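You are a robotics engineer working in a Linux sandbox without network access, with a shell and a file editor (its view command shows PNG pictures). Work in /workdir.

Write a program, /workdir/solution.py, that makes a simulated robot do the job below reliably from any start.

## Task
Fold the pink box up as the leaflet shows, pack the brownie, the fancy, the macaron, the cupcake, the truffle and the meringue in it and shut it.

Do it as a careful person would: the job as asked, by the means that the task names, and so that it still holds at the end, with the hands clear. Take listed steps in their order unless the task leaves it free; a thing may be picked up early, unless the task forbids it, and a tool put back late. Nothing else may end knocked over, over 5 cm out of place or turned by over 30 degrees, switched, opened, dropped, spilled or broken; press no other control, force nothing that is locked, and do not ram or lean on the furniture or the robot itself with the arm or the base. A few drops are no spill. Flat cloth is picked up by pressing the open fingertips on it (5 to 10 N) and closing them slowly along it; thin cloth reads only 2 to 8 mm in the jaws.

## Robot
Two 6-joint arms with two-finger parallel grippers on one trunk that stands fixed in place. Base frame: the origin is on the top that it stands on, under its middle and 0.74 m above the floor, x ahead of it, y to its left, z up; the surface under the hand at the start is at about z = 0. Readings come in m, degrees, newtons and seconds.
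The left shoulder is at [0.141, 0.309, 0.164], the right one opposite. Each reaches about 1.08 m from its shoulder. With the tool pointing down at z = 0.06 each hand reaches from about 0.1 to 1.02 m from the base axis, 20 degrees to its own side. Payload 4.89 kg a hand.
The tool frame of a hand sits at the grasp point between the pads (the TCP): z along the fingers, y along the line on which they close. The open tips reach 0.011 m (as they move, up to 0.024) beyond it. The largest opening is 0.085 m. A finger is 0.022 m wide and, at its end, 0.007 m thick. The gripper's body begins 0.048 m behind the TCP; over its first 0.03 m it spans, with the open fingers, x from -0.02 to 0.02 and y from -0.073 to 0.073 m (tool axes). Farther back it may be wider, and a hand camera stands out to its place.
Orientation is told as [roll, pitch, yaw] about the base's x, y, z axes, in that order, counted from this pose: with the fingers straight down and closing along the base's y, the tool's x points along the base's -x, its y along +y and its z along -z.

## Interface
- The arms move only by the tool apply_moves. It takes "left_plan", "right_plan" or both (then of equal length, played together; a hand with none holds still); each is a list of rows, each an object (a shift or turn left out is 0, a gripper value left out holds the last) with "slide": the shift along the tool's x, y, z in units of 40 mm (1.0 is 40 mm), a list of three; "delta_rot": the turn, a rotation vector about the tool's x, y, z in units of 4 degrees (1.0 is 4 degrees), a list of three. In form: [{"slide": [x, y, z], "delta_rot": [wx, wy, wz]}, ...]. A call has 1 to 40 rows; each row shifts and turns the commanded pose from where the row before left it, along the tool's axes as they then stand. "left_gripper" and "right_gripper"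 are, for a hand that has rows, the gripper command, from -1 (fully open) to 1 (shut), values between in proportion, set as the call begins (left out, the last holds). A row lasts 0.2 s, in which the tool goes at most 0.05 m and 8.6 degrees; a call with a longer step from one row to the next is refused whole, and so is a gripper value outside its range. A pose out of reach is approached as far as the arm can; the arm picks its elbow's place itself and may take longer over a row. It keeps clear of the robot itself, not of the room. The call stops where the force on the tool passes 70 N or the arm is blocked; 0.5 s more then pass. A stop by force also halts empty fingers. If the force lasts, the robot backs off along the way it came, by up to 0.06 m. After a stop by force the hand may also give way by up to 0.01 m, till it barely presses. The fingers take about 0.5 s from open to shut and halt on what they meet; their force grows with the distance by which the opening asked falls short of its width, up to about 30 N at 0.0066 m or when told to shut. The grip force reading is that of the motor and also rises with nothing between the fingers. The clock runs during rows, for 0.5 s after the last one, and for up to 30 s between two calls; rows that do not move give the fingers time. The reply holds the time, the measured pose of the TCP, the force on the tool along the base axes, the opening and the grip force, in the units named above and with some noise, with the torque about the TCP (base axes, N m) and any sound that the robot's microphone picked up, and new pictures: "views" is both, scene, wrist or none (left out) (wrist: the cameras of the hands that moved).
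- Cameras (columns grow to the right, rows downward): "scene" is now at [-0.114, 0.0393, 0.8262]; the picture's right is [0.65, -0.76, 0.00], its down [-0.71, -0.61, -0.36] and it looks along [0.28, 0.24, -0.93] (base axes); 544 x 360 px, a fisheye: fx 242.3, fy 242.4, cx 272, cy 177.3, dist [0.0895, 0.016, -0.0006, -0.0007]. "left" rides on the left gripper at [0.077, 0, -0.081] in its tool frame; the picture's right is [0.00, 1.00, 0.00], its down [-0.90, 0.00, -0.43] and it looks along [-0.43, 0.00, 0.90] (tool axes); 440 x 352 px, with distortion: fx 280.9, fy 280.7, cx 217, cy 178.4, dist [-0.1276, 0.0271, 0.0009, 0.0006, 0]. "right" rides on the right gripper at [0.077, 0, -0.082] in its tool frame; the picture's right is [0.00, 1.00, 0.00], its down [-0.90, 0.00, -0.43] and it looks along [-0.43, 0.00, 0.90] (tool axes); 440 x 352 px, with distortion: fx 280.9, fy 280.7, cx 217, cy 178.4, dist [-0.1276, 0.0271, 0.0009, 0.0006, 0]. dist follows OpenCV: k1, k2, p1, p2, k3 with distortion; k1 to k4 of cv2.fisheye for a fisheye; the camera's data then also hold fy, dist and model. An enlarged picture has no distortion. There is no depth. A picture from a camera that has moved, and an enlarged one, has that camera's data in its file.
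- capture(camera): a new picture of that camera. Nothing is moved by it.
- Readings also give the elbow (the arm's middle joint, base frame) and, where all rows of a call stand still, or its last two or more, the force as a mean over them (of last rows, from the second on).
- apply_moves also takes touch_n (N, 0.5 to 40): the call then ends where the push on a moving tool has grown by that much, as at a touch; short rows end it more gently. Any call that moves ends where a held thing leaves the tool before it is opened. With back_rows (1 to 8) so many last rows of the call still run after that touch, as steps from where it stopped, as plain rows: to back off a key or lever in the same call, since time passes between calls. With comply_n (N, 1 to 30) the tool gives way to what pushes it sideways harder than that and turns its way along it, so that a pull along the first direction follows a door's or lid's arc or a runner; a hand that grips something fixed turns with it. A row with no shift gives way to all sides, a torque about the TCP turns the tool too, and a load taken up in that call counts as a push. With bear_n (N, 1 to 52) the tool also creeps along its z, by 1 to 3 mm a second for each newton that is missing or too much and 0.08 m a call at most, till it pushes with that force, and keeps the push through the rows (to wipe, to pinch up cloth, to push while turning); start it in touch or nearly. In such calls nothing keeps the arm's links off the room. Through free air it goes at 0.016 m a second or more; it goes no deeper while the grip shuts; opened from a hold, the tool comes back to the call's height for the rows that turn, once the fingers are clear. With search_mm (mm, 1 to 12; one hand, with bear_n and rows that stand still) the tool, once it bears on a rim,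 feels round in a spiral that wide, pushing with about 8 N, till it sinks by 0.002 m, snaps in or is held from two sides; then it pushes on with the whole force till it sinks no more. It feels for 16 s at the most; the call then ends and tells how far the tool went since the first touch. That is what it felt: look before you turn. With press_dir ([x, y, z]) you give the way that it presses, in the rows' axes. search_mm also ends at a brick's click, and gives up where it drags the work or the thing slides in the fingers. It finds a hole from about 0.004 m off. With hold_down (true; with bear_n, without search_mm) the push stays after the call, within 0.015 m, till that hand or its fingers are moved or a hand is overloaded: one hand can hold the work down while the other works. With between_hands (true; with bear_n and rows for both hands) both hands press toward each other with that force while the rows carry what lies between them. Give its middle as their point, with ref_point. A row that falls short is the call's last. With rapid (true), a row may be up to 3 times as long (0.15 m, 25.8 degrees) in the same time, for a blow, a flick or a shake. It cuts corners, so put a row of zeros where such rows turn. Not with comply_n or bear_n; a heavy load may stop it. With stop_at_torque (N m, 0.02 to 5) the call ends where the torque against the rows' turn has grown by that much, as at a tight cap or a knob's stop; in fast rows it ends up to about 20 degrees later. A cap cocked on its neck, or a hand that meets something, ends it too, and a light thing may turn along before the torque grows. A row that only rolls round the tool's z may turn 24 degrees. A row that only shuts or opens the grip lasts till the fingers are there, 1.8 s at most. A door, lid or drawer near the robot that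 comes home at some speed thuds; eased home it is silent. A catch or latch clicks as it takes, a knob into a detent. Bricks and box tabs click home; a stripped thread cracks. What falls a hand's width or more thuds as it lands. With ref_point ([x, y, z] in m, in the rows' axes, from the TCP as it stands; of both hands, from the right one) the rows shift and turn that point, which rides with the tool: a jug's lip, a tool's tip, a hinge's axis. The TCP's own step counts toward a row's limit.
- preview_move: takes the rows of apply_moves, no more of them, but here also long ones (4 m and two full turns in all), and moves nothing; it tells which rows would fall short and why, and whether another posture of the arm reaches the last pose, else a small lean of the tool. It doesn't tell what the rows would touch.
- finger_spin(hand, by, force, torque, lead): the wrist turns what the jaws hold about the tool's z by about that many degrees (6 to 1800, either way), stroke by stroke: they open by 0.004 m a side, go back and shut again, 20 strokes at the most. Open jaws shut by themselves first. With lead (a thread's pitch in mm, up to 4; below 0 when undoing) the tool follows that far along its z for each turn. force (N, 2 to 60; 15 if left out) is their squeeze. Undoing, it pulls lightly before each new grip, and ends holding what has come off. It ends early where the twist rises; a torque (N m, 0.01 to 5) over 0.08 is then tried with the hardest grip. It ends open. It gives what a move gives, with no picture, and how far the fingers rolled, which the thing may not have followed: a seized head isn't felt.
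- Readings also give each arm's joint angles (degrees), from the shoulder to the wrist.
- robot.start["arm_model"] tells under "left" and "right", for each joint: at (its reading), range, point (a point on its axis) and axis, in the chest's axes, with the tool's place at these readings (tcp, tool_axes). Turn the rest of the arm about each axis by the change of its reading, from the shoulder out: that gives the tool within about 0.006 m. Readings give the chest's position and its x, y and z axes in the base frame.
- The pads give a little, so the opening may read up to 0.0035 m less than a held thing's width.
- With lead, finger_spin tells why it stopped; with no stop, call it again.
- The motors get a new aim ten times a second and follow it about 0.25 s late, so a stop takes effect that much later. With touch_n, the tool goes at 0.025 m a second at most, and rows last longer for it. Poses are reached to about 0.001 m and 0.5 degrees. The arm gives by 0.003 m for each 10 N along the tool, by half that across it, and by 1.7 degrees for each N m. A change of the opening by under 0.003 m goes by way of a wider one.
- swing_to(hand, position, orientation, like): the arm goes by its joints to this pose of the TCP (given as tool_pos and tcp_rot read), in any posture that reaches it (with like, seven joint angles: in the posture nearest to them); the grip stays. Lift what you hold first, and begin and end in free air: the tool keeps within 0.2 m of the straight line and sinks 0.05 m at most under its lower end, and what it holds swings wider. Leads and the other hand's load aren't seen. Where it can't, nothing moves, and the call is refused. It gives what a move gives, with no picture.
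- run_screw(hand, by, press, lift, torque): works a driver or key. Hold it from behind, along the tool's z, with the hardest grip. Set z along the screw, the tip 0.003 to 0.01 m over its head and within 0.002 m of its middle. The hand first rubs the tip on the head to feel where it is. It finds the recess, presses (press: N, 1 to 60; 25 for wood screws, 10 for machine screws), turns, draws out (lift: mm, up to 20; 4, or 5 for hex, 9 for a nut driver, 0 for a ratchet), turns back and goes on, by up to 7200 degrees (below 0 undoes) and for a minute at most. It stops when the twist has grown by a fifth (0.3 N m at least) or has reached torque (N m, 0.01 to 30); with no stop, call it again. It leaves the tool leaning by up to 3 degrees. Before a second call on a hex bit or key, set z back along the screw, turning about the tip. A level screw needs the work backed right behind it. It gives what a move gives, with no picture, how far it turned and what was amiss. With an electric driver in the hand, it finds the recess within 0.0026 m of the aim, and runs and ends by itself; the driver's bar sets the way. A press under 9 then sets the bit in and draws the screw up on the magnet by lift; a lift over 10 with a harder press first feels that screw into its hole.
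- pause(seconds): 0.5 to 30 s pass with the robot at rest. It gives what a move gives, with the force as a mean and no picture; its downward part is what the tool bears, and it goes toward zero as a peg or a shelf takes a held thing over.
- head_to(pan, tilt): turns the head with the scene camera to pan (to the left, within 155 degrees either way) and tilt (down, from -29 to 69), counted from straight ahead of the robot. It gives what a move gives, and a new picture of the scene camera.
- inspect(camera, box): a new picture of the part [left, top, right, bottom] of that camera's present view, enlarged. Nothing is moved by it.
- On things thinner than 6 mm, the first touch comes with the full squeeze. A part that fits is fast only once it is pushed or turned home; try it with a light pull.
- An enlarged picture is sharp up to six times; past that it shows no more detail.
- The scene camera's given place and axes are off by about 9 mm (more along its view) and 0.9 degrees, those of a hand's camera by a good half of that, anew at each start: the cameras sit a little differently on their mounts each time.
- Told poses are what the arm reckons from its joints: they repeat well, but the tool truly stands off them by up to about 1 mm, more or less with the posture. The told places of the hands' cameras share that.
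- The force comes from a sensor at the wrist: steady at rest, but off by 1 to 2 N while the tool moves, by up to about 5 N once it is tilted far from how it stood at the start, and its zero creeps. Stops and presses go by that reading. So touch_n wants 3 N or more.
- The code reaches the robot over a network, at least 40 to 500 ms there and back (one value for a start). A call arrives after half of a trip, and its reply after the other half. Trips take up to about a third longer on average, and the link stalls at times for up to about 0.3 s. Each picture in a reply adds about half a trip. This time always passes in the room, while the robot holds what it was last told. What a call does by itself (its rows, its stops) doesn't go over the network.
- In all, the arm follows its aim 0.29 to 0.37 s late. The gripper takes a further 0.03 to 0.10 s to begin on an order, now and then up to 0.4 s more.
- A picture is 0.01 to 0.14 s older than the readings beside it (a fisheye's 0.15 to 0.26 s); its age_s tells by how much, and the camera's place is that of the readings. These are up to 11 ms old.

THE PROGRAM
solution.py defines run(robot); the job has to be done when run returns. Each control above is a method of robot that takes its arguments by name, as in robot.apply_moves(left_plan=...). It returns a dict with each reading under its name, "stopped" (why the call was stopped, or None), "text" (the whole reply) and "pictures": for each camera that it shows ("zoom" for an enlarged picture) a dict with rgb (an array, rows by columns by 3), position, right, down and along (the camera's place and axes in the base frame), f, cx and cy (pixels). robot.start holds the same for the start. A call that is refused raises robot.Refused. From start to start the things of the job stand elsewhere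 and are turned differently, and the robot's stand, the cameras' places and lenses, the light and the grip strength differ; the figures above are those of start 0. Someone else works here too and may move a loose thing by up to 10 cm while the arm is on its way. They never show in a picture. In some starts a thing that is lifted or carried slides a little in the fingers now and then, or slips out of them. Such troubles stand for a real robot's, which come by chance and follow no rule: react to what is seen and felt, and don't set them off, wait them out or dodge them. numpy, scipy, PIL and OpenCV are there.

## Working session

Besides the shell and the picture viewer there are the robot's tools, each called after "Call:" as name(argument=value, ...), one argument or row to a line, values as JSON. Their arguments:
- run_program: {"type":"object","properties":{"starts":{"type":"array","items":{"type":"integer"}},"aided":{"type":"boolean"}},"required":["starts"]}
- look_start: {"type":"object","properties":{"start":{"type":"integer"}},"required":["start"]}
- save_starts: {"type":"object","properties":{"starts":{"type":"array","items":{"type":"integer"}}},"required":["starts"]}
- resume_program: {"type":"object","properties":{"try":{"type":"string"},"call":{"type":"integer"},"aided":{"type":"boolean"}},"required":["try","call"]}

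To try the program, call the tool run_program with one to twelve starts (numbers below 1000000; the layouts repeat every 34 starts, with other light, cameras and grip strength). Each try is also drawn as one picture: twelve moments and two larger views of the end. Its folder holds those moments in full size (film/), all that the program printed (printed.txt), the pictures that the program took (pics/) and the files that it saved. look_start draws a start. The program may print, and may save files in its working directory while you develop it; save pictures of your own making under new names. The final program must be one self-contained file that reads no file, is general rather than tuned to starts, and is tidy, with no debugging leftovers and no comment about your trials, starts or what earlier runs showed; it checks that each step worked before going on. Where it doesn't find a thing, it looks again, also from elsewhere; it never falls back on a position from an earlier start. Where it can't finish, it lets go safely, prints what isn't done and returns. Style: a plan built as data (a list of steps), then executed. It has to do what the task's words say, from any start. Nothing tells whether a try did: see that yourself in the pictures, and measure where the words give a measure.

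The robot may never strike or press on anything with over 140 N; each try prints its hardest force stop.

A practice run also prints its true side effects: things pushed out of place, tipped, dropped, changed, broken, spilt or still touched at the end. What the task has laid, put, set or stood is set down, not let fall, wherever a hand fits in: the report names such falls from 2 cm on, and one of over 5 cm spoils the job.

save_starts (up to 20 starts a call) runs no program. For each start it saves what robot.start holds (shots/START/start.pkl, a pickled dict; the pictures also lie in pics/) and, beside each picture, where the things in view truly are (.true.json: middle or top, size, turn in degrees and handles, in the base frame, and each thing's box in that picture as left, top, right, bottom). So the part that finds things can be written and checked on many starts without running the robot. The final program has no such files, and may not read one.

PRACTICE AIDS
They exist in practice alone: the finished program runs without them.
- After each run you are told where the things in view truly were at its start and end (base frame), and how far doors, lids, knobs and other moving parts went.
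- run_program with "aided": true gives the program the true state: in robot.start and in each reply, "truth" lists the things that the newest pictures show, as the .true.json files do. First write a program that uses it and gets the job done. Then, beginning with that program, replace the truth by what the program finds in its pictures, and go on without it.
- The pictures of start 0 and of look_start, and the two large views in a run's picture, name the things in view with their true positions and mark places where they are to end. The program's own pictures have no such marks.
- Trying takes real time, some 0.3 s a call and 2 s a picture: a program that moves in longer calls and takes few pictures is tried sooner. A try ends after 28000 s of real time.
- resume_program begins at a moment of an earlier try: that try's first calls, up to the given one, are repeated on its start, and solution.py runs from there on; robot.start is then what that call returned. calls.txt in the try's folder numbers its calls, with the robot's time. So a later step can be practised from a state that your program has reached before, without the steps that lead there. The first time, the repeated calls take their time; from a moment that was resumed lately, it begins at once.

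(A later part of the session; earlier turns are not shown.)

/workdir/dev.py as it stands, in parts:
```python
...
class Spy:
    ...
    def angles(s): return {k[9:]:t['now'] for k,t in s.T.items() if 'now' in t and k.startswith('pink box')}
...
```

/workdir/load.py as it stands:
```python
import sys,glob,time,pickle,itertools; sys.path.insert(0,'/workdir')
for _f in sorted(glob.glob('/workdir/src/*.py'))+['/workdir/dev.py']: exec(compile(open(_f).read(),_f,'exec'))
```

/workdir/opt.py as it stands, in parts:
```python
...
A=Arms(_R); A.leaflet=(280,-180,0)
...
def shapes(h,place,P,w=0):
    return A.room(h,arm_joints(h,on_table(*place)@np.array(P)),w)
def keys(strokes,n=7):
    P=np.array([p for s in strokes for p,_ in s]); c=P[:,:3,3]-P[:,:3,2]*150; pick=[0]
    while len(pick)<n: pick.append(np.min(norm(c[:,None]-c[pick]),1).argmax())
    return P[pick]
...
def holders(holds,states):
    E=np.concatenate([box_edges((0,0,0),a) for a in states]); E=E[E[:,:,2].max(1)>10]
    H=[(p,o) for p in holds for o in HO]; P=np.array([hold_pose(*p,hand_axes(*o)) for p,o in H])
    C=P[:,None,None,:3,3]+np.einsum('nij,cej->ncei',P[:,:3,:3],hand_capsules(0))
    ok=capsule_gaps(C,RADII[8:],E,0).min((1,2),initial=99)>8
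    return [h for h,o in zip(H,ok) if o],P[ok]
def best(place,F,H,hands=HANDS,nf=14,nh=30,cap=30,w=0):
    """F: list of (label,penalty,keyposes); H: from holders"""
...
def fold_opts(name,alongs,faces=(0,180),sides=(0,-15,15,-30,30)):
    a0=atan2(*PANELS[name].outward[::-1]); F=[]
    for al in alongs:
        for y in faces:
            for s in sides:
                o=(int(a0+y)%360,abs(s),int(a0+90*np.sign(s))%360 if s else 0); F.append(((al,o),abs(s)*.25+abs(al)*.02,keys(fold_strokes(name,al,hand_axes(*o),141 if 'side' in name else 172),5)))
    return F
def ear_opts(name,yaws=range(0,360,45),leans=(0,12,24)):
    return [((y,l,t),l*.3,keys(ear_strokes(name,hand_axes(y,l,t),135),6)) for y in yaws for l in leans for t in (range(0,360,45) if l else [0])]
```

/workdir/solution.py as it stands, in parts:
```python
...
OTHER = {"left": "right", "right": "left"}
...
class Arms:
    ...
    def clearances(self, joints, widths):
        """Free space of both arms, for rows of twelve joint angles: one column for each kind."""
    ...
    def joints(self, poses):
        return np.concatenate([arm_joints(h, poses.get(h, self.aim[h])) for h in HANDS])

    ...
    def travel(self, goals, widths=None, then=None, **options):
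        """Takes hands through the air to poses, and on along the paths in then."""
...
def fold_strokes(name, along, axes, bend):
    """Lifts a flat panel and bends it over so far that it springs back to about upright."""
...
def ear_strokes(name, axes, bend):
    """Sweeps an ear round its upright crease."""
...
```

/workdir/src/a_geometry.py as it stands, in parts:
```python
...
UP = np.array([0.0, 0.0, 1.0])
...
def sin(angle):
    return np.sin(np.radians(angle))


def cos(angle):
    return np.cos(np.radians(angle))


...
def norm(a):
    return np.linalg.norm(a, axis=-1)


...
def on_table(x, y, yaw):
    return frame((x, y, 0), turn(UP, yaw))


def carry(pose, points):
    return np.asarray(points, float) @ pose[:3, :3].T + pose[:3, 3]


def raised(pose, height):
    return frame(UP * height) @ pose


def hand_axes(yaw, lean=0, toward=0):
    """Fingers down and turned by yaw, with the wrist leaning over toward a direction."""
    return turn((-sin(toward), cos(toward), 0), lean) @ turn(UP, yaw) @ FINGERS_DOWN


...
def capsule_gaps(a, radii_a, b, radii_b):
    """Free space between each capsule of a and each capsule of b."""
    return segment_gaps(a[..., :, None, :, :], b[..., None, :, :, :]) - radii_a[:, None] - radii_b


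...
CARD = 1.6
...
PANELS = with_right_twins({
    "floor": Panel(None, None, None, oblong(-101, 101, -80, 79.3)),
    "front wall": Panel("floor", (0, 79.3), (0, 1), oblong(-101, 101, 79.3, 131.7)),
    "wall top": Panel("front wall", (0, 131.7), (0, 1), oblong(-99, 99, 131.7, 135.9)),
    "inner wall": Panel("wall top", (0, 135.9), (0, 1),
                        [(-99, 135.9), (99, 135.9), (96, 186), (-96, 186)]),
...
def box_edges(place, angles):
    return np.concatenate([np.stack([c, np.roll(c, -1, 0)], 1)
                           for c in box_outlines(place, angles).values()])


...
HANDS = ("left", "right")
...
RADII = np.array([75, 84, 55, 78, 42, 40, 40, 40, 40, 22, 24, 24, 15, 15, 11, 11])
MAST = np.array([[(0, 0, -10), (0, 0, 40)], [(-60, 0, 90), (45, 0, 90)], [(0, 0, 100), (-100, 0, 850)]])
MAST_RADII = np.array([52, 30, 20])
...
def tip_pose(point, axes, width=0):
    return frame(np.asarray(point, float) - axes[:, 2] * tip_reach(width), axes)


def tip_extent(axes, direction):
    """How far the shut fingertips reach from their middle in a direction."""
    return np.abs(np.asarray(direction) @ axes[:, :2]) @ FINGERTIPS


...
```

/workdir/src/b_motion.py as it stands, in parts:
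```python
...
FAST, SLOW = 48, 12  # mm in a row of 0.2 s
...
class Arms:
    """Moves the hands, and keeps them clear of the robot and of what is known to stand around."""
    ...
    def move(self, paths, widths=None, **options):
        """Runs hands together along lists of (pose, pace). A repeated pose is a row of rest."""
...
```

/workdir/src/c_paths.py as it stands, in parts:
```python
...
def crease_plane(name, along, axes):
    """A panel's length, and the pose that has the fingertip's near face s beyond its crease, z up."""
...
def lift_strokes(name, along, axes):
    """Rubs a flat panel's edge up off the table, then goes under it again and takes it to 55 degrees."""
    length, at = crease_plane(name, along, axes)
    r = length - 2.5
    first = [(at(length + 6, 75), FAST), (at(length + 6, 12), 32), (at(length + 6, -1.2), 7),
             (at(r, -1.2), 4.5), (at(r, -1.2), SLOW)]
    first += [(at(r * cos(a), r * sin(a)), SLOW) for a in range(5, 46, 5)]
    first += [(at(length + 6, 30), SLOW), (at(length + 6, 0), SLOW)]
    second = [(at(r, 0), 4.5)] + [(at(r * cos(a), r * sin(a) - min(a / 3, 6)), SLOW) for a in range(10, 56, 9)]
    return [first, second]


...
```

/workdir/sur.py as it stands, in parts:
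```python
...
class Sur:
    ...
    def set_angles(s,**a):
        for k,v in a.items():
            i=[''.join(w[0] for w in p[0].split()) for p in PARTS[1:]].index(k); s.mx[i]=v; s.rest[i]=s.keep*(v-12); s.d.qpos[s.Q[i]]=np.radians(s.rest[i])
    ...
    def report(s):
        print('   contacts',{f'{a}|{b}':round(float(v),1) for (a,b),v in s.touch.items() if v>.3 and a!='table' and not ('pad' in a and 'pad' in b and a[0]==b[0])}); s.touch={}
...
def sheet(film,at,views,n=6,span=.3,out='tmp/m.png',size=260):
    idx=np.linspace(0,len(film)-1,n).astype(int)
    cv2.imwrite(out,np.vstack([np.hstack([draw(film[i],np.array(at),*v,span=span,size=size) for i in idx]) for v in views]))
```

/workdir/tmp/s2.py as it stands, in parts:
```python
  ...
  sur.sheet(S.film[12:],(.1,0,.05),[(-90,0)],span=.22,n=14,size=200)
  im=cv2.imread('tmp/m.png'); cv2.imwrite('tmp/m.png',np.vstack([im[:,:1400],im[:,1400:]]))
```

Call:
resume_program(
  try="runs/019_start3",
  call=15,
  aided=true,
)

```text
start 3: the program ran to its end; ended at 54 s after 12 calls; force stops 0; side effects: cake box is still touched; picture: runs/020_start3/film.png
truly, at the start (base frame, m): pink box middle [0.152, -0.25, 0.001], turned 178.0 degrees; brownie middle [0.348, 0.095, 0.011], turned -62.0 degrees; pink box inside top [0.152, -0.251, 0.002], turned 178.0 degrees; fancy middle [0.019, 0.157, 0.012], turned -146.0 degrees; macaron middle [0.381, 0.004, 0.012], turned 34.0 degrees; cupcake middle [0.42, 0.401, 0.018], turned -161.0 degrees; meringue middle [0.462, 0.159, 0.016], turned -152.0 degrees; leaflet middle [0.443, -0.281, 0.133], turned -104.0 degrees; plug middle [0.25, 0.34, 0.014], turned -168.0 degrees; pink box left front ear middle [0.283, -0.149, 0.001], turned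 to -0.0 degrees (shut 90.0, open 0.0); pink box left side middle [0.279, -0.255, 0.001], turned to 0.0 degrees (shut 90.0, open 0.0)
truly, at the end (base frame, m): pink box middle [0.188, -0.04, 0.001], turned 176.0 degrees; brownie middle [0.352, 0.1, 0.011], turned -59.0 degrees; pink box inside top [0.188, -0.042, 0.002], turned 176.0 degrees; fancy middle [0.019, 0.157, 0.012], turned -146.0 degrees; macaron middle [0.381, 0.004, 0.012], turned 34.0 degrees; cupcake middle [0.42, 0.401, 0.018], turned -161.0 degrees; truffle middle [0.148, 0.302, 0.013], turned -97.0 degrees; meringue middle [0.462, 0.159, 0.016], turned -152.0 degrees; pink box left side middle [0.315, -0.05, 0.001], turned to 0.0 degrees (shut 90.0, open 0.0); pink box front wall middle [0.196, 0.065, 0.001], turned to 0.1 degrees (shut 90.0, open 0.0); pink box right side middle [0.061, -0.031, 0.001], turned to 0.1 degrees (shut 90.0, open 0.0); pink box wall top middle [0.198, 0.093, 0.001], turned to -0.1 degrees (shut 90.0, open 0.0); pink box left back ear middle [0.307, -0.155, 0.001], turned to 0.1 degrees (shut 90.0, open 0.0); pink box left front ear middle [0.323, 0.056, 0.001], turned to 0.2 degrees (shut 90.0, open 0.0); pink box back wall middle [0.18, -0.146, 0.001], turned to 0.0 degrees (shut 90.0, open 0.0); pink box right front ear middle [0.07, 0.075, 0.001], turned to 0.0 degrees (shut 90.0, open 0.0)
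truly, parts that move: pink box left front ear turns from 90 (shut) to 0 (open) degrees: -0 at the start, -0 to 0.2 on the way, 0.2 at the end; pink box left side turns from 90 (shut) to 0 (open) degrees: 0 at the start, 0 to 0.1 on the way, 0 at the end; pink box left lid wing turns from 90 (shut) to 0 (open) degrees: 0.1 at the start, 0.1 to 0.1 on the way, 0.1 at the end; pink box left back ear turns from 90 (shut) to 0 (open) degrees: 0 at the start, 0 to 0.1 on the way, 0.1 at the end; pink box back wall turns from 90 (shut) to 0 (open) degrees: 0 at the start, 0 to 0 on the way, 0 at the end; pink box lid turns from 90 (shut) to 0 (open) degrees: 0 at the start, 0 to 0 on the way, 0 at the end; pink box lid flap turns from 90 (shut) to 0 (open) degrees: 0 at the start, 0 to 0 on the way, 0 at the end; pink box right lid wing turns from 90 (shut) to 0 (open) degrees: 0.1 at the start, 0.1 to 0.1 on the way, 0.1 at the end
36 L o0 F[1,0,9] R6 o0 F[-1,-1,3] B[189. -40. -4.] t0
38 L o0 F[0,0,9] R3 o0 F[2,-1,3] B[189. -40. -4.] t0
     90 0 [ 1.8 -1.   3. ] [0.4 0.3 9.3] [0.6 0.2 1. ] [0.01, 0.0, -0.01] 0.0 [-0.3, -0.1, 85.7]
39 L o0 F[1,0,9] R3 o0 F[2,0,3] B[189. -40. -4.] t0
     90 1.5 [2.1 0.  2.8] [0.6 0.1 9.3] [0.7 0.1 0.9] [-0.04, 0.03, 0.01] 0.0 [-0.3, -0.1, 85.7]
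40 L o0 F[0,0,9] R3 o0 F[2,-1,3] B[189. -40. -4.] t0
     90 3 [ 2.4 -1.   3.2] [0.5 0.1 9.2] [0.6 0.1 0.9] [-0.03, 0.11, -0.02] 0.0 [-0.3, -0.1, 85.7]
42 L o0 F[1,0,9] R3 o0 F[3,0,5] B[189. -40. -4.] t0
     90 4.5 [3.4 0.1 4.8] [0.6 0.1 9.2] [1.2 0.1 2.1] [-0.02, 0.01, -0.02] 0.0 [-0.4, -0.2, 85.7]
43 L o0 F[1,0,10] R3 o0 F[0,0,0] B[189. -40. -4.] t0
47 L o0 F[1,-1,9] R15 o0 F[0,0,2] B[189. -40. -4.] t0
48 L o0 F[0,0,9] R3 o0 F[2,0,3] B[189. -40. -4.] t0
     0 0 [ 2.  -0.3  2.6] [ 0.4 -0.3  9.4] [0.4 0.  0.8] [-0.05, 0.04, 0.0] 0.0 [0.4, -0.1, -4.1]
50 L o0 F[1,0,9] R3 o0 F[2,0,3] B[189. -40. -4.] t0
     0 1.5 [ 2.2 -0.5  2.8] [ 0.6 -0.5  9.2] [1.  0.2 0.7] [-0.04, 0.02, 0.0] 0.0 [0.4, -0.1, -4.1]
51 L o0 F[0,0,9] R3 o0 F[5,0,2] B[189. -40. -4.] t0
     0 3 [5.1 0.5 2.1] [ 0.1 -0.3  9. ] [2.  0.1 0.7] [-0.06, -0.08, -0.03] 0.0 [0.5, -0.3, -4.1]
52 L o0 F[-2,0,9] R3 o0 F[6,0,2] B[188. -40. -4.] t0
     0 4.5 [6.1 0.1 1.8] [-2.2  0.5  8.8] [2.6 0.  0.9] [0.1, -0.04, -0.05] 0.0 [0.3, -0.5, -4.2]
54 L o0 F[-2,1,8] R3 o0 F[0,0,0] B[188. -40. -4.] t0
```

```bash
cd /workdir && sed -i 's/r = length - 2.5/r = length - 6/' src/c_paths.py && cat >> opt.py <<'E'
def box_gap(place,states):
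    g=99
    for a in states:
        E=box_edges(place,a); P=np.concatenate([np.linspace(e[0],e[1],12) for e in E]); up=P[P[:,2]>1.2]
        Q=carry(np.linalg.inv(on_table(*A.leaflet)),P)
        g=min(g,(Q[:,2]*sin(33)-Q[:,0]*cos(33)).min(),(norm(up[:,:2])-50)[up[:,2]<50].min(initial=99),(norm(up[:,:2]-[60,-420])-75).min(initial=99),capsule_gaps(E,np.zeros(len(E)),MAST[1:],MAST_RADII[1:]).min())
    return g
S2={'left side':70,'right side':70}; S3=dict(S2,**{f'{a} {b} ear':70 for a in HANDS for b in('front','back')})
S5=dict(S3,**{k:90 for k in('left side','right side','left front ear','right front ear','front wall','wall top','inner wall')})
sw=lambda S,k:[dict(S,**{k:a}) for a in(10,45,90)]
grid=lambda xs,ys:[(x,y) for x in xs for y in ys]
E
cat > tmp/o2.py <<'E'
import sys; sys.path.insert(0,'/workdir')
from opt import *
S1={'left side':70}
O={'ls':(fold_opts('left side',[-40,0,40]),holders(grid([-70,-30,10],[-40,0,40]),[{}])),
'rs':(fold_opts('right side',[-40,0,40]),holders(grid([60,30,0],[-40,0,40]),[S1])),
'lfe':(ear_opts('left front ear'),holders(grid([-60,-10,40],[-50,-10])+[(-60,40)],[S2])),
'rfe':(ear_opts('right front ear'),holders(grid([60,10,-40],[-50,-10])+[(40,40)],[S3])),
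'lbe':(ear_opts('left back ear'),holders(grid([-50,0,40],[50,10])+[(0,105)],[S3])),
'rbe':(ear_opts('right back ear'),holders(grid([-40,0,50],[50,10])+[(0,105)],[S3]))}
st=sw({},'left side')+sw(S1,'right side')
for th in eval(sys.argv[1]):
  for x in (60,75,90,105):
    for y in (-175,-190,-205,-220):
        pl=(x,y,th); g=box_gap(pl,st)
        if g<6: continue
        r={}
        for k,(F,H) in O.items():
            r[k]=best(pl,F,H,cap=25)
            if r[k][0]<-20: break
        print(pl,round(g),{k:(float(v[0]),float(v[1]),v[2][0]) if len(v)>1 else None for k,v in r.items()},flush=True)
E
export OMP_NUM_THREADS=1; time (python3 tmp/o2.py "(10,5,0)" > tmp/a.txt & python3 tmp/o2.py "(-5,-10,-15)" > tmp/b.txt; wait); cat tmp/a.txt tmp/b.txt
```

```text
(60, -175, 10) 30 {'ls': (25.0, 28.1, 'l'), 'rs': (23.3, 37.9, 'r'), 'lfe': (24.9, 24.9, 'l'), 'rfe': (20.2, 24.7, 'r'), 'lbe': (20.5, 26.4, 'l'), 'rbe': (16.2, 23.4, 'r')}
(60, -190, 10) 30 {'ls': (23.3, 29.0, 'l'), 'rs': (24.2, 30.8, 'r'), 'lfe': (20.5, 29.0, 'l'), 'rfe': (24.1, 29.4, 'r'), 'lbe': (20.5, 26.3, 'l'), 'rbe': (6.6, 13.8, 'r')}
(60, -205, 10) 23 {'ls': (23.3, 30.1, 'l'), 'rs': (23.2, 24.0, 'r'), 'lfe': (20.5, 26.8, 'l'), 'rfe': (20.5, 30.9, 'r'), 'lbe': (19.6, 30.7, 'l'), 'rbe': (-6.4, 0.8, 'r')}
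(60, -220, 10) 14 {'ls': (23.3, 28.8, 'l'), 'rs': (20.4, 38.6, 'r'), 'lfe': (20.5, 40.6, 'l'), 'rfe': (23.2, 24.1, 'r'), 'lbe': (19.6, 26.4, 'l'), 'rbe': (-60.0, -54.6, 'l')}
(75, -175, 10) 17 {'ls': (23.3, 25.1, 'l'), 'rs': (24.2, 29.5, 'r'), 'lfe': (25.0, 26.9, 'l'), 'rfe': (17.9, 22.4, 'r'), 'lbe': (20.5, 28.1, 'l'), 'rbe': (10.0, 17.2, 'r')}
(75, -190, 10) 17 {'ls': (24.1, 27.4, 'l'), 'rs': (23.3, 28.5, 'r'), 'lfe': (20.5, 29.8, 'l'), 'rfe': (24.1, 25.2, 'r'), 'lbe': (20.5, 29.1, 'l'), 'rbe': (0.4, 7.6, 'r')}
(75, -205, 10) 12 {'ls': (19.7, 21.4, 'l'), 'rs': (20.4, 36.8, 'r'), 'lfe': (20.5, 26.0, 'l'), 'rfe': (24.1, 28.8, 'r'), 'lbe': (16.9, 29.4, 'l'), 'rbe': (-59.5, -57.7, 'l')}
(60, -175, 5) 21 {'ls': (25.0, 25.5, 'l'), 'rs': (23.3, 33.7, 'r'), 'lfe': (24.1, 27.7, 'l'), 'rfe': (20.5, 26.2, 'r'), 'lbe': (19.6, 31.6, 'l'), 'rbe': (17.8, 26.6, 'r')}
(60, -190, 5) 32 {'ls': (24.2, 24.2, 'l'), 'rs': (23.3, 34.0, 'r'), 'lfe': (20.5, 28.8, 'l'), 'rfe': (20.5, 26.4, 'r'), 'lbe': (19.6, 25.9, 'l'), 'rbe': (16.2, 23.4, 'r')}
(60, -205, 5) 38 {'ls': (23.3, 26.7, 'l'), 'rs': (24.2, 27.1, 'r'), 'lfe': (20.5, 28.1, 'l'), 'rfe': (24.1, 31.6, 'r'), 'lbe': (15.2, 17.0, 'l'), 'rbe': (3.2, 10.4, 'r')}
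(60, -220, 5) 29 {'ls': (23.3, 25.7, 'l'), 'rs': (20.4, 27.5, 'r'), 'lfe': (24.1, 26.2, 'l'), 'rfe': (20.5, 26.0, 'r'), 'lbe': (19.6, 25.4, 'l'), 'rbe': (-53.3, -47.0, 'l')}
(75, -175, 5) 11 {'ls': (23.3, 28.3, 'l'), 'rs': (23.3, 39.2, 'r'), 'lfe': (25.0, 29.6, 'l'), 'rfe': (13.9, 18.4, 'r'), 'lbe': (17.5, 22.0, 'r'), 'rbe': (17.8, 25.8, 'r')}
(75, -190, 5) 24 {'ls': (24.1, 28.2, 'l'), 'rs': (24.2, 31.9, 'r'), 'lfe': (20.5, 31.5, 'l'), 'rfe': (18.3, 22.8, 'r'), 'lbe': (16.9, 27.7, 'l'), 'rbe': (9.4, 16.6, 'r')}
(75, -205, 5) 26 {'ls': (23.2, 32.3, 'l'), 'rs': (24.1, 24.9, 'r'), 'lfe': (24.1, 29.7, 'l'), 'rfe': (24.1, 27.3, 'r'), 'lbe': (16.9, 27.7, 'l'), 'rbe': (-4.1, 3.1, 'r')}
(75, -220, 5) 17 {'ls': (23.2, 26.1, 'l'), 'rs': (20.4, 36.9, 'r'), 'lfe': (24.1, 32.2, 'l'), 'rfe': (23.9, 24.8, 'r'), 'lbe': (16.9, 27.7, 'l'), 'rbe': (-66.0, -60.6, 'l')}
(90, -190, 5) 17 {'ls': (19.0, 19.9, 'l'), 'rs': (24.2, 26.3, 'r'), 'lfe': (24.1, 31.5, 'l'), 'rfe': (14.8, 19.3, 'r'), 'lbe': (20.0, 24.5, 'l'), 'rbe': (4.0, 11.2, 'r')}
(90, -205, 5) 16 {'ls': (19.0, 19.9, 'l'), 'rs': (22.3, 23.1, 'r'), 'lfe': (24.1, 25.1, 'l'), 'rfe': (20.5, 31.8, 'r'), 'lbe': (19.6, 27.2, 'l'), 'rbe': (-60.0, -54.6, 'l')}
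(105, -190, 5) 10 {'ls': (8.5, 10.2, 'l'), 'rs': (24.2, 27.3, 'r'), 'lfe': (24.1, 31.5, 'l'), 'rfe': (15.4, 16.3, 'r'), 'lbe': (18.3, 22.8, 'l'), 'rbe': (-2.9, 4.3, 'r')}
(105, -205, 5) 7 {'ls': (8.5, 10.2, 'l'), 'rs': (21.2, 36.4, 'r'), 'lfe': (24.1, 29.0, 'l'), 'rfe': (24.1, 26.6, 'r'), 'lbe': (19.7, 24.2, 'l'), 'rbe': (-63.6, -58.2, 'l')}
(60, -175, 0) 7 {'ls': (24.2, 25.8, 'l'), 'rs': (25.0, 25.5, 'r'), 'lfe': (25.0, 26.2, 'l'), 'rfe': (8.7, 13.2, 'r'), 'lbe': (16.9, 25.1, 'l'), 'rbe': (17.8, 36.7, 'r')}
(60, -190, 0) 18 {'ls': (23.2, 26.1, 'l'), 'rs': (23.3, 31.5, 'r'), 'lfe': (22.7, 22.7, 'l'), 'rfe': (20.5, 25.0, 'r'), 'lbe': (16.9, 30.7, 'l'), 'rbe': (17.8, 29.6, 'r')}
(60, -205, 0) 30 {'ls': (23.3, 25.8, 'l'), 'rs': (23.3, 25.1, 'r'), 'lfe': (24.1, 31.5, 'l'), 'rfe': (20.5, 25.3, 'r'), 'lbe': (16.9, 29.2, 'l'), 'rbe': (13.8, 21.0, 'r')}
(60, -220, 0) 43 {'ls': (22.6, 24.3, 'l'), 'rs': (21.5, 23.2, 'r'), 'lfe': (24.1, 28.4, 'l'), 'rfe': (24.1, 28.2, 'r'), 'lbe': (16.1, 21.5, 'l'), 'rbe': (-0.1, 7.1, 'r')}
(75, -190, 0) 10 {'ls': (23.6, 24.5, 'l'), 'rs': (24.2, 31.6, 'r'), 'lfe': (24.2, 24.2, 'l'), 'rfe': (15.5, 20.0, 'r'), 'lbe': (19.6, 28.3, 'l'), 'rbe': (17.8, 25.9, 'r')}
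(75, -205, 0) 24 {'ls': (24.1, 25.2, 'l'), 'rs': (23.3, 27.9, 'r'), 'lfe': (20.5, 28.6, 'l'), 'rfe': (19.1, 23.6, 'r'), 'lbe': (16.9, 27.3, 'l'), 'rbe': (5.6, 12.8, 'r')}
(75, -220, 0) 32 {'ls': (23.2, 29.0, 'l'), 'rs': (20.4, 25.4, 'r'), 'lfe': (20.5, 29.8, 'l'), 'rfe': (16.9, 37.0, 'r'), 'lbe': (16.9, 26.7, 'l'), 'rbe': (-66.5, -58.4, 'l')}
(90, -205, 0) 20 {'ls': (18.8, 19.7, 'l'), 'rs': (24.2, 26.2, 'r'), 'lfe': (24.1, 25.2, 'l'), 'rfe': (16.3, 20.8, 'r'), 'lbe': (12.8, 20.0, 'l'), 'rbe': (-0.7, 6.5, 'r')}
(90, -220, 0) 20 {'ls': (17.9, 19.7, 'l'), 'rs': (20.4, 30.4, 'r'), 'lfe': (24.1, 25.3, 'l'), 'rfe': (20.5, 29.2, 'r'), 'lbe': (12.5, 20.6, 'l'), 'rbe': (-58.9, -49.9, 'l')}
(105, -205, 0) 19 {'ls': (7.1, 7.1, 'l'), 'rs': (23.2, 24.9, 'r'), 'lfe': (20.5, 26.5, 'l'), 'rfe': (16.3, 20.8, 'r'), 'lbe': (16.7, 21.2, 'l'), 'rbe': (-5.7, 1.5, 'r')}
(105, -220, 0) 9 {'ls': (6.3, 7.1, 'l'), 'rs': (21.2, 29.7, 'r'), 'lfe': (23.2, 32.7, 'l'), 'rfe': (24.1, 25.0, 'r'), 'lbe': (16.0, 21.4, 'l'), 'rbe': (-56.7, -51.3, 'l')}
(60, -205, -5) 17 {'ls': (23.2, 27.4, 'l'), 'rs': (23.3, 30.9, 'r'), 'lfe': (24.1, 28.6, 'l'), 'rfe': (17.5, 22.0, 'r'), 'lbe': (19.6, 28.1, 'l'), 'rbe': (17.8, 26.1, 'r')}
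(60, -220, -5) 29 {'ls': (23.3, 28.8, 'l'), 'rs': (23.3, 25.9, 'r'), 'lfe': (24.1, 30.7, 'l'), 'rfe': (20.5, 26.7, 'r'), 'lbe': (15.7, 23.8, 'l'), 'rbe': (13.1, 20.3, 'r')}
(75, -205, -5) 12 {'ls': (23.2, 26.4, 'l'), 'rs': (23.3, 30.9, 'r'), 'lfe': (24.1, 27.9, 'l'), 'rfe': (14.2, 18.7, 'r'), 'lbe': (19.6, 29.7, 'l'), 'rbe': (17.0, 24.2, 'r')}
(75, -220, -5) 27 {'ls': (23.2, 25.2, 'l'), 'rs': (22.2, 23.9, 'r'), 'lfe': (23.2, 33.0, 'l'), 'rfe': (19.4, 23.9, 'r'), 'lbe': (16.2, 24.3, 'l'), 'rbe': (2.3, 9.5, 'r')}
(90, -205, -5) 10 {'ls': (19.3, 22.8, 'l'), 'rs': (24.2, 29.3, 'r'), 'lfe': (24.1, 31.3, 'l'), 'rfe': (11.4, 15.9, 'r'), 'lbe': (16.8, 24.9, 'l'), 'rbe': (9.0, 16.2, 'r')}
(90, -220, -5) 25 {'ls': (19.0, 19.9, 'l'), 'rs': (21.5, 22.3, 'r'), 'lfe': (24.1, 27.9, 'l'), 'rfe': (16.4, 24.5, 'r'), 'lbe': (15.2, 23.3, 'l'), 'rbe': (-5.3, 1.9, 'r')}
(105, -205, -5) 9 {'ls': (8.5, 10.2, 'l'), 'rs': (23.3, 28.1, 'r'), 'lfe': (23.5, 24.4, 'l'), 'rfe': (9.0, 13.5, 'r'), 'lbe': (16.1, 24.2, 'r'), 'rbe': (3.6, 10.8, 'r')}
(105, -220, -5) 17 {'ls': (9.2, 10.0, 'l'), 'rs': (20.4, 29.5, 'r'), 'lfe': (24.1, 25.5, 'l'), 'rfe': (20.5, 25.5, 'r'), 'lbe': (11.9, 19.1, 'r'), 'rbe': (-57.2, -48.2, 'l')}
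(60, -220, -10) 14 {'ls': (20.6, 22.3, 'l'), 'rs': (23.3, 28.4, 'r'), 'lfe': (24.1, 28.0, 'l'), 'rfe': (14.3, 18.8, 'r'), 'lbe': (7.1, 15.2, 'l'), 'rbe': (16.9, 27.2, 'r')}
(75, -220, -10) 18 {'ls': (23.3, 27.9, 'l'), 'rs': (23.3, 26.5, 'r'), 'lfe': (24.1, 28.9, 'l'), 'rfe': (11.0, 15.5, 'r'), 'lbe': (11.4, 19.5, 'l'), 'rbe': (15.4, 22.6, 'r')}
(90, -220, -10) 15 {'ls': (21.5, 25.7, 'l'), 'rs': (23.3, 25.0, 'r'), 'lfe': (24.1, 27.7, 'l'), 'rfe': (10.0, 10.9, 'r'), 'lbe': (19.3, 24.7, 'l'), 'rbe': (5.8, 13.0, 'r')}
(105, -220, -10) 10 {'ls': (8.8, 14.3, 'l'), 'rs': (23.2, 24.0, 'r'), 'lfe': (21.4, 22.3, 'l'), 'rfe': (10.0, 10.9, 'r'), 'lbe': (8.9, 17.0, 'l'), 'rbe': (-1.5, 5.7, 'r')}
(75, -220, -15) 7 {'ls': (23.2, 29.3, 'l'), 'rs': (23.3, 29.0, 'r'), 'lfe': (24.1, 27.1, 'l'), 'rfe': (14.2, 18.7, 'r'), 'lbe': (16.0, 25.0, 'l'), 'rbe': (17.8, 29.2, 'r')}
real	1m7.584s
user	1m27.184s
sys	0m10.683s
```

```bash
cd /workdir && cat >> src/c_paths.py <<'E'
def front_strokes(axes):
    """Lifts the inner wall, and pushes it and the front wall up and over."""
    _, at = crease_plane("front wall", 0, axes)
    first, second = lift_strokes("inner wall", 0, axes)
    second += [(at(s, z), 14) for s, z in ((55, 36), (25, 48), (-5, 68), (-25, 72), (-34, 56))]
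    return [first, second, [(at(-25, 85), 20), (at(10, 125), FAST)]]


ROLL_WIDTH = 46


def roll_strokes(axes):
    """The inner finger brings the inner wall over, till the outer one comes down behind the front wall."""
    def at(s, z):
        return tip_pose((0, PANELS["front wall"].crease[1] + s + ROLL_WIDTH / 2, z), axes, ROLL_WIDTH)

    return [[(at(50, 110), FAST), (at(50, 62), 25)]
            + [(at(s, z), 14) for s, z in ((10, 70), (-12, 72), (-26, 62), (-33, 50), (-33, 42))]]


E
cat > tmp/s4.py <<'E'
import sys; sys.path.insert(0,'/workdir')
from load import *; import sur
def hold(A,x,y,ax): 
    p=tip_pose((x,y,CARD+tip_extent(ax,UP)-6),ax); A.move({'right':[(raised(A.aim['right'],80),FAST),(raised(p,80),FAST),(p,20)]},{'right':0})
for eb,cc in eval(sys.argv[1]):
    S=sur.Sur((0,0,0),cc=cc,left=(0,.2,.2),right=(0,-.1,.1)); S.set_angles(ls=140,rs=140,lfe=eb,rfe=eb,lbe=140,rbe=140); R=Spy(S,True); A=Arms(R)
    hold(A,0,-40,hand_axes(90,45,270))
    st=front_strokes(hand_axes(270)); A.move({'left':st[0][:1]},{'left':0}); R.quiet=False; S.filming=1
    for s in st: A.move({'left':s})
    ax=hand_axes(0); st=roll_strokes(ax); S.filming=0; A.move({'left':st[0][:1]},{'left':ROLL_WIDTH}); S.filming=1
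    A.move({'left':st[0]})
    for w,z in ((35,38),(28,30),(20,24),(12,21),(-2,20)):
        A.move({'left':[(tip_pose((0,80.5-max(w,6)/2,z),ax,w),10)]},{'left':w})
    S.report()
sur.sheet(S.film[18:],(0,.1,.05),[(0,0)],span=.24,n=14,size=200)
im=cv2.imread('tmp/m.png'); cv2.imwrite('tmp/m.png',np.vstack([im[:,:1400],im[:,1400:]]))
E
python3 tmp/s4.py "[(125,.4)]"
```

```text
13 L24 o0 F[0,0,0] R o0 F[0,-4,17] B[-0. -3. -0.] t0 ls=70 rs=70 lfe=62 rfe=62 lbe=70 rbe=70 iw=11
18 L21 o0 F[0,1,4] R o0 F[0,-2,17] B[-0. -3. -0.] t0 ls=85 rs=85 lfe=110 rfe=110 lbe=70 rbe=70 fw=80 wt=52 iw=46
19 L4 o0 F[0,0,0] R o0 F[0,-2,17] B[-0. -3. -0.] t0 ls=71 rs=71 lfe=63 rfe=63 lbe=70 rbe=70 fw=37 wt=26 iw=22
22 L11 o46 F[0,0,0] R o0 F[0,-1,17] B[-0. -3. -0.] t0 ls=70 rs=70 lfe=63 rfe=63 lbe=70 rbe=70 fw=36 wt=26 iw=22
25 L12 o46 F[0,3,30] R o0 F[0,-1,18] B[-0. -3. -0.] t0 ls=90 rs=90 lfe=111 rfe=111 lbe=70 rbe=70 fw=68 wt=56 iw=56
26 L1 o36 F[0,14,44] R o0 F[0,-1,17] B[-0. -3. -0.] t0 ls=90 rs=90 lfe=112 rfe=112 lbe=70 rbe=70 fw=68 wt=57 iw=55
27 L1 o31 F[0,-2,65] R o0 F[0,-1,17] B[-0. -3. -0.] t0 ls=90 rs=90 lfe=88 rfe=88 lbe=70 rbe=70 fw=67 wt=51 iw=62
28 L1 o24 F[0,-10,82] R o0 F[0,0,17] B[-0. -3. -0.] t0 ls=90 rs=90 lfe=89 rfe=89 lbe=70 rbe=70 fw=67 wt=51 iw=62Traceback (most recent call last):
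  File "/workdir/tmp/s4.py", line 13, in <module>
    A.move({'left':[(tip_pose((0,80.5-max(w,6)/2,z),ax,w),10)]},{'left':w})
    ~~~~~~^^^^^^^^^^^^^^^^^^^^^^^^^^^^^^^^^^^^^^^^^^^^^^^^^^^^^^^^^^^^^^^^^
  File "/workdir/src/b_motion.py", line 63, in move
    raise Trouble(f"a move was cut short: {self.reply['stopped'] or 'out of reach'}")
load.Trouble: a move was cut short: force
```

View /workdir/tmp/m.png

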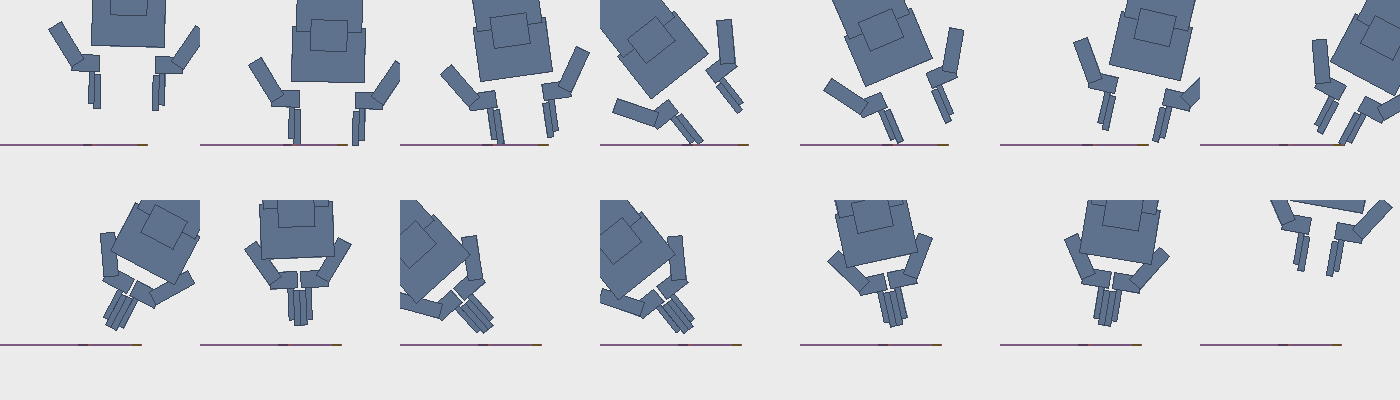

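```bash
cd /workdir && cat > tmp/o3.py <<'E'
import sys; sys.path.insert(0,'/workdir')
from opt import *
S1={'left side':70}
def show(k,r): print(k,float(r[0]),float(r[1]),*r[2:]) if len(r)>1 else None
if sys.argv[1]=='A':
  O={'ls':(fold_opts('left side',[0]),holders(grid([-70,-50,-30,10],[-30,0,30]),[{}])),
  'rs':(fold_opts('right side',[-20,0,20]),holders(grid([60,45,30,0],[-30,0,30]),[S1])),
  'lfe':(ear_opts('left front ear',(0,90,180,270)),holders(grid([-60,-10,40],[-50,-10])+[(-60,40)],[S2])),
  'rfe':(ear_opts('right front ear',(0,90,180,270)),holders(grid([60,10,-40],[-50,-10])+[(40,40)],[S3])),
  'lbe':(ear_opts('left back ear',(0,90,180,270)),holders(grid([-50,0,40],[50,10])+[(0,105)],[S3])),
  'rbe':(ear_opts('right back ear',(0,90,180,270)),holders(grid([-40,0,50],[50,10])+[(0,105)],[S3]))}
  for k,(F,H) in O.items(): show(k,best((75,-185,5),F,H,nf=30,nh=60,cap=25))
else:
  F=[((y,l,t),l*.3,keys(front_strokes(hand_axes(y,l,t)),5)) for y in (90,270) for l,t in((0,0),(15,0),(15,180))]
  F2=[((y,),0,keys(roll_strokes(hand_axes(y))+[[(tip_pose((0,77,15),hand_axes(y)),1)]],4)) for y in (0,180)]
  H=holders(grid([-30,0,30],[-50,-20,-110]),[S3]); st=[dict(S3,**{'front wall':a,'inner wall':b}) for a,b in((3,8),(20,20),(40,30),(90,30))]
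  for th in (-10,-20,-30,-40,-50):
    for x in (70,85,100,115,130):
      for y in (-160,-180,-200,-220):
        pl=(x,y,th); g=box_gap(pl,st)
        if g<5: continue
        a=best(pl,F,H,cap=25); b=best(pl,F2,H,cap=25,w=46)
        if min(a[0],b[0])>5: print(pl,round(g),*a[:3],*b[:3])
E
export OMP_NUM_THREADS=1; (python3 tmp/o3.py A > tmp/a.txt & python3 tmp/o3.py B > tmp/b.txt; wait); cat tmp/a.txt tmp/b.txt
```

```text
ls 24.1 30.7 left (0, (0, 0, 0)) (-70, 0) (45, 15, 150)
rs 24.3 24.7 right (20, (0, 0, 0)) (60, 0) (45, 0, 0)
lfe 24.1 29.7 left (90, 0, 0) (-60, -10) (90, 15, 90)
rfe 14.9 19.4 right (90, 12, 225) (60, -50) (135, 15, 0)
lbe 20.5 26.2 left (90, 12, 0) (-50, 50) (135, 15, 180)
rbe 1.9 9.1 right (0, 24, 135) (0, 50) (0, 0, 0)
(115, -220, -10) 7 17.8 31.7 left 21.5 23.3 left
(130, -200, -10) 15 20.4 22.2 left 18.3 19.2 left
(85, -220, -20) 9 15.8 22.1 left 21.5 23.3 left
(100, -200, -20) 8 23.2 25.9 left 23.2 25.9 left
(100, -220, -20) 22 22.0 23.8 left 21.5 23.3 left
(115, -200, -20) 16 22.0 23.8 left 21.5 23.3 left
(115, -220, -20) 17 22.0 23.8 left 21.5 23.3 left
(70, -220, -30) 10 15.1 16.9 left 16.3 19.0 right
(85, -200, -30) 11 18.7 26.9 left 23.2 26.9 left
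(85, -220, -30) 14 14.3 20.6 left 23.2 27.2 left
(100, -180, -30) 11 19.6 29.7 left 23.2 29.9 left
(100, -200, -30) 11 20.0 21.8 left 23.2 29.9 left
(100, -220, -30) 11 21.1 22.9 left 23.2 29.9 left
(70, -200, -40) 21 23.2 28.1 left 23.2 28.1 left
(85, -180, -40) 9 24.1 29.1 left 24.1 28.8 left
(85, -200, -40) 9 19.6 28.0 left 23.2 25.1 left
(85, -220, -40) 7 22.3 24.1 left 22.3 24.1 left
(70, -160, -50) 6 24.1 27.7 left 20.2 21.1 left
(70, -180, -50) 13 24.1 32.2 left 24.1 28.8 left
(70, -200, -50) 8 24.1 31.7 left 24.1 28.8 left
```

```bash
cd /workdir && cat > tmp/o4.py <<'E'
import sys; sys.path.insert(0,'/workdir')
from opt import *
def show(k,r): print(k,float(r[0]),float(r[1]),*r[2:]) if len(r)>1 else None
pl=(108,-210,-20)
F=[((y,l,t),l*.6,keys(front_strokes(hand_axes(y,l,t)),5)) for y in (90,270) for l,t in((0,0),(15,0),(15,180))]
F2=[((y,),0,keys(roll_strokes(hand_axes(y))+[[(tip_pose((0,77,15),hand_axes(y)),1)]],4)) for y in (0,180)]
H=holders(grid([-20,0,20],[-50,-20]),[S3])
show('fw',best(pl,[((a[0],b[0]),a[1],np.concatenate([a[2],b[2]])) for a in F for b in F2],H,cap=25,w=30))
show('rbe',best(pl,ear_opts('right back ear',(0,90,180,270)),holders(grid([-40,0,50],[50,10])+[(0,105)],[S3]),nf=30,nh=60,cap=25))
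E
python3 tmp/o4.py
cat > exp_common.py <<'E'
def hold_pose(x,y,ax,press=0): return tip_pose((x,y,CARD+tip_extent(ax,UP)-press),ax)
def leaflet_of(t):
    th=t['yaw']+90; return (t['centre'][0]*1000-96.5*cos(th),t['centre'][1]*1000-96.5*sin(th),th)
def begin(A,R,f,strokes,hold,hax,w=0):
    place=R.place(); B=on_table(*place); h=OTHER[f]; A.edges=box_edges(place,R.angles())
    S=[[(B@p,v) for p,v in s] for s in strokes]; hp=B@hold_pose(*hold,hand_axes(*hax),6.5)
    A.travel({f:S[0][0][0],h:raised(hp,75)},{f:w,h:0},then={h:[(raised(hp,15),30),(hp,8)]})
    return S
def end(A,f): A.move({OTHER[f]:[(raised(A.aim[OTHER[f]],75),38)]},views='scene')
def op(A,R,f,strokes,hold,hax):
    for s in begin(A,R,f,strokes,hold,hax): A.move({f:s})
    end(A,f)
def drag(A,R,goal,options):
    place=R.place(); A.edges=box_edges(place,R.angles()); line=np.linspace(place,goal,5); res=[]
    for g,w,pen in options:
        for h in HANDS:
            P=[on_table(*p)@g for p in line]
            c=A.clearances([A.joints({h:p}) for p in P+[raised(P[0],75),raised(P[-1],75)]],{**A.width,h:w})[:,[0,3,6]].min()
            res.append((min(c,20)-pen-np.abs(A.joints({h:P[0]})-A.joints({})).max()*.01,h,P,w))
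    c,h,P,w=max(res,key=lambda r:r[0]); print('drag',h,round(c),P[0][:3,3])
    return h,P,w
def slide(A,R,goal):
    o=[(tip_pose((128,y,CARD-3.8),hand_axes(a),26),26,0) for y in (106,-107) for a in range(0,360,45)]
    o+=[(tip_pose((127,0,CARD-3.8),hand_axes(a),80),80,5) for a in (0,180)]
    h,P,w=drag(A,R,goal,o)
    A.travel({h:raised(P[0],70)},{h:w},then={h:[(raised(P[0],12),30),(P[0],6)]})
    A.move({h:[(p,15) for p in P]+[(P[-1],9),(raised(P[-1],70),25)]},views='scene')
def tow(A,R,goal,o):
    h,P,w=drag(A,R,goal,o)
    A.travel({h:raised(P[0],50)},{h:w},then={h:[(P[0],25)]})
    A.move({h:[(P[0],9)]*4+[(p,15) for p in P]},{h:0})
    A.move({h:[(P[-1],9)]*2+[(raised(P[-1],55),28)]},{h:w},views='scene')
E
cat > e3.py <<'E'
def run(robot):
    R=Spy(robot); A=Arms(R); A.leaflet=leaflet_of(R.T['leaflet'])
    G=np.array([75,-185,5])
    for i in range(4):
        if (np.abs(R.place()-G)<[4,4,1.5]).all(): break
        slide(A,R,G)
    H=hand_axes
    op(A,R,'left',fold_strokes('left side',0,H(0),141),(-70,0),(45,15,150))
    op(A,R,'right',fold_strokes('right side',20,H(0),141),(60,10),(45,0,0))
    op(A,R,'left',ear_strokes('left front ear',H(90),125),(-60,-10),(90,15,90))
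    op(A,R,'right',ear_strokes('right front ear',H(90,12,225),125),(60,-50),(135,15,0))
    op(A,R,'left',ear_strokes('left back ear',H(90,12,0),140),(-50,50),(135,15,180))
    tow(A,R,np.array([108,-210,-20]),[(tip_pose((101,0,30),H(a)),46,0) for a in (90,270)])
E
cat src/*.py dev.py exp_common.py e3.py > solution.py
```

```text
fw 18.2 20.9 left ((270, 0, 0), (0,)) (-20, -20) (360, 45, 180)
rbe 16.1 23.3 right (0, 24, 135) (50, 50) (90, 0, 0)
```

Call:
run_program(
  starts=[3],
  aided=true,
)

```text
start 3: the program crashed; ended at 52 s after 16 calls; force stops 1, the hardest at 70 N; side effects: cake box left front ear is still touched; picture: runs/021_start3/film.png
truly, at the start (base frame, m): pink box middle [0.152, -0.25, 0.001], turned 178.0 degrees; brownie middle [0.348, 0.095, 0.011], turned -62.0 degrees; pink box inside top [0.152, -0.251, 0.002], turned 178.0 degrees; fancy middle [0.019, 0.157, 0.012], turned -146.0 degrees; macaron middle [0.381, 0.004, 0.012], turned 34.0 degrees; cupcake middle [0.42, 0.401, 0.018], turned -161.0 degrees; meringue middle [0.462, 0.159, 0.016], turned -152.0 degrees; leaflet middle [0.443, -0.281, 0.133], turned -104.0 degrees; plug middle [0.25, 0.34, 0.014], turned -168.0 degrees; pink box left front ear middle [0.283, -0.149, 0.001], turned to -0.0 degrees (shut 90.0, open 0.0); pink box left side middle [0.279, -0.255, 0.001], turned to 0.0 degrees (shut 90.0, open 0.0)
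truly, at the end (base frame, m): pink box middle [0.046, -0.217, 0.001], turned -173.0 degrees; pink box inside top [0.046, -0.218, 0.002], turned -173.0 degrees; fancy middle [0.019, 0.157, 0.012], turned -146.0 degrees; macaron middle [0.381, 0.004, 0.012], turned 34.0 degrees; cupcake middle [0.42, 0.401, 0.018], turned -161.0 degrees; truffle middle [0.148, 0.302, 0.013], turned -97.0 degrees; meringue middle [0.462, 0.159, 0.016], turned -152.0 degrees; pink box left front ear middle [0.135, -0.099, 0.027], turned to 9.3 degrees (shut 90.0, open 0.0); pink box right side middle [-0.064, -0.232, 0.025], turned to 67.9 degrees (shut 90.0, open 0.0); pink box front wall middle [0.032, -0.112, 0.001], turned to 0.4 degrees (shut 90.0, open 0.0); pink box wall top middle [0.029, -0.084, 0.001], turned to 0.5 degrees (shut 90.0, open 0.0); pink box right front ear middle [-0.078, -0.126, 0.025], turned to 0.0 degrees (shut 90.0, open 0.0); pink box left side middle [0.153, -0.203, 0.026], turned to 73.5 degrees (shut 90.0, open 0.0); pink box back wall middle [0.06, -0.322, 0.001], turned to -0.0 degrees (shut 90.0, open 0.0); pink box inner wall middle [0.025, -0.057, 0.002], turned to 1.2 degrees (shut 90.0, open 0.0); pink box right back ear middle [-0.05, -0.336, 0.025], turned to 0.1 degrees (shut 90.0, open 0.0)
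truly, parts that move: pink box left front ear turns from 90 (shut) to 0 (open) degrees: -0 at the start, -0 to 9.3 on the way, 9.3 at the end; pink box left side turns from 90 (shut) to 0 (open) degrees: 0 at the start, 0 to 136.8 on the way, 73.5 at the end; pink box front wall turns from 90 (shut) to 0 (open) degrees: 0 at the start, 0 to 0.4 on the way, 0.4 at the end; pink box wall top turns from 90 (shut) to 0 (open) degrees: -0 at the start, -0 to 0.5 on the way, 0.5 at the end; pink box inner wall turns from 90 (shut) to 0 (open) degrees: -0 at the start, -0 to 1.2 on the way, 1.2 at the end; pink box left back ear turns from 90 (shut) to 0 (open) degrees: 0 at the start, -0.1 to 0 on the way, -0.1 at the end; pink box back wall turns from 90 (shut) to 0 (open) degrees: -0 at the start, -0 to 0.1 on the way, -0 at the end; pink box right front ear turns from 90 (shut) to 0 (open) degrees: 0 at the start, 0 to 0.1 on the way, 0 at the end
drag right 19 [ 283.6 -148.5   21.8]
4 L o85 F[-1,-1,-1] R14 o27 F[-2,-1,10] B[ 152. -250. -2.] t0
8 L o85 F[0,-1,-1] R17 o26 F[0,0,0] B[ 87. -202. 7.] t0
drag right 20 [201.1 -81.2  21.8]
10 L o85 F[0,0,0] R5 o26 F[-2,-1,10] B[ 87. -202. 7.] t0
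12 L o85 F[0,-1,0] R9 o26 F[0,0,-1] B[ 78. -188. 6.] t0
17 L20 o0 F[0,-1,0] R20 o0 F[0,-4,17] B[ 78. -188. 6.] t0
23 L24 o0 F[0,-1,0] R o0 F[-4,-3,17] B[ 76. -188. 5.] t0 ls=15
27 L17 o0 F[1,-1,2] R o0 F[-4,-3,16] B[ 76. -188. 5.] t0 ls=137
28 L4 o0 F[0,-1,-1] R o0 F[-4,-3,17] B[ 76. -188. 5.] t0 ls=69
30 L o0 F[0,-1,-1] R2 o0 F[0,0,0] B[ 77. -188. 5.] t0 ls=69
32 L10 o0 F[-1,3,14] R10 o0 F[0,0,0] B[ 77. -188. 5.] t0 ls=69
38 L o0 F[4,1,12] R24 o0 F[0,0,0] B[ 81. -189. 5.] t0 ls=69 rs=13
42 L o0 F[4,1,12] R17 o0 F[-2,1,1] B[ 81. -189. 5.] t0 rs=137 ls=69
44 L o0 F[3,1,12] R4 o0 F[1,0,-1] B[ 81. -189. 5.] t0 ls=69 rs=68
45 L2 o0 F[0,-2,0] R o0 F[0,0,-1] B[ 80. -188. 5.] t0 rs=68
49 L15 o0 F[0,-1,0] R15 o0 F[0,-5,22] B[ 80. -188. 5.] t0 rs=68
  !! ['stops so far: 1, the hardest at 70 N', 'stopped in row 13 (right hand): the force on the tool passed its limit at 70 N (the readings are from after the stop); the commanded pose is now the m']
52 L13 o0 F[-1,-1,0] R o0 F[-1,-1,0] B[ 46. -217. 7.] t0 lfe=9 rs=68 iw=1
Traceback (most recent call last):
  File "solution.py", line 526, in run
    op(A,R,'left',ear_strokes('left front ear',H(90),125),(-60,-10),(90,15,90))
    ~~^^^^^^^^^^^^^^^^^^^^^^^^^^^^^^^^^^^^^^^^^^^^^^^^^^^^^^^^^^^^^^^^^^^^^^^^^
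  File "solution.py", line 495, in op
    for s in begin(A,R,f,strokes,hold,hax): A.move({f:s})
                                            ~~~~~~^^^^^^^
  File "solution.py", line 300, in move
    raise Trouble(f"a move was cut short: {self.reply['stopped'] or 'out of reach'}")
<run_path>.Trouble: a move was cut short: stopped in row 13 (right hand): the force on the tool passed its limit at 70 N (the readings are from after the stop); the commanded pose is now the measured one
```

```bash
cd /workdir && cat > tmp/c1.py <<'E'
import sys; sys.path.insert(0,'/workdir')
from opt import *; from arm import NAMES
pl=(80,-188,5); P=[p for s in ear_strokes('left front ear',hand_axes(90),125) for p,_ in s]
g,C=shapes('left',pl,P); g2,C2=shapes('right',pl,[hold_pose(-60,-10,hand_axes(90,15,90))])
G=capsule_gaps(C,RADII,C2,RADII)
for p,x in zip(P,G): i,j=np.unravel_index(x.argmin(),x.shape); print(p[:3,3],round(x.min()),NAMES[i],NAMES[j])
E
python3 tmp/c1.py; ls runs/021_start3/film
```

```text
[138.9 107.3 104.2] 107 cam w1
[138.9 107.3  52.2] 108 linkA linkB
[138.9 107.3  52.2] 108 linkA linkB
[127.4 111.7  52.2] 103 linkA linkB
[117.6 113.2  52.2] 98 linkA back
[107.1 113.2  52.2] 88 linkA back
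[ 96.  110.8  49.8] 77 linkA back
[ 85.1 105.6  47.3] 66 linkA back
[75.6 97.4 44.8] 54 linkA back
[69.4 87.4 42.3] 45 linkA back
[67.7 78.8 41.2] 41 linkA back
[68.7 69.1 41.2] 34 linkA linkB
[70.  89.  54.2] 45 linkA back
[ 76.9  98.8 109.2] 50 linkA body
00_0s.png
01_8s.png
02_12s.png
03_23s.png
04_28s.png
05_30s.png
06_30s.png
07_38s.png
08_44s.png
09_45s.png
10_52s.png
11_52s.png
```

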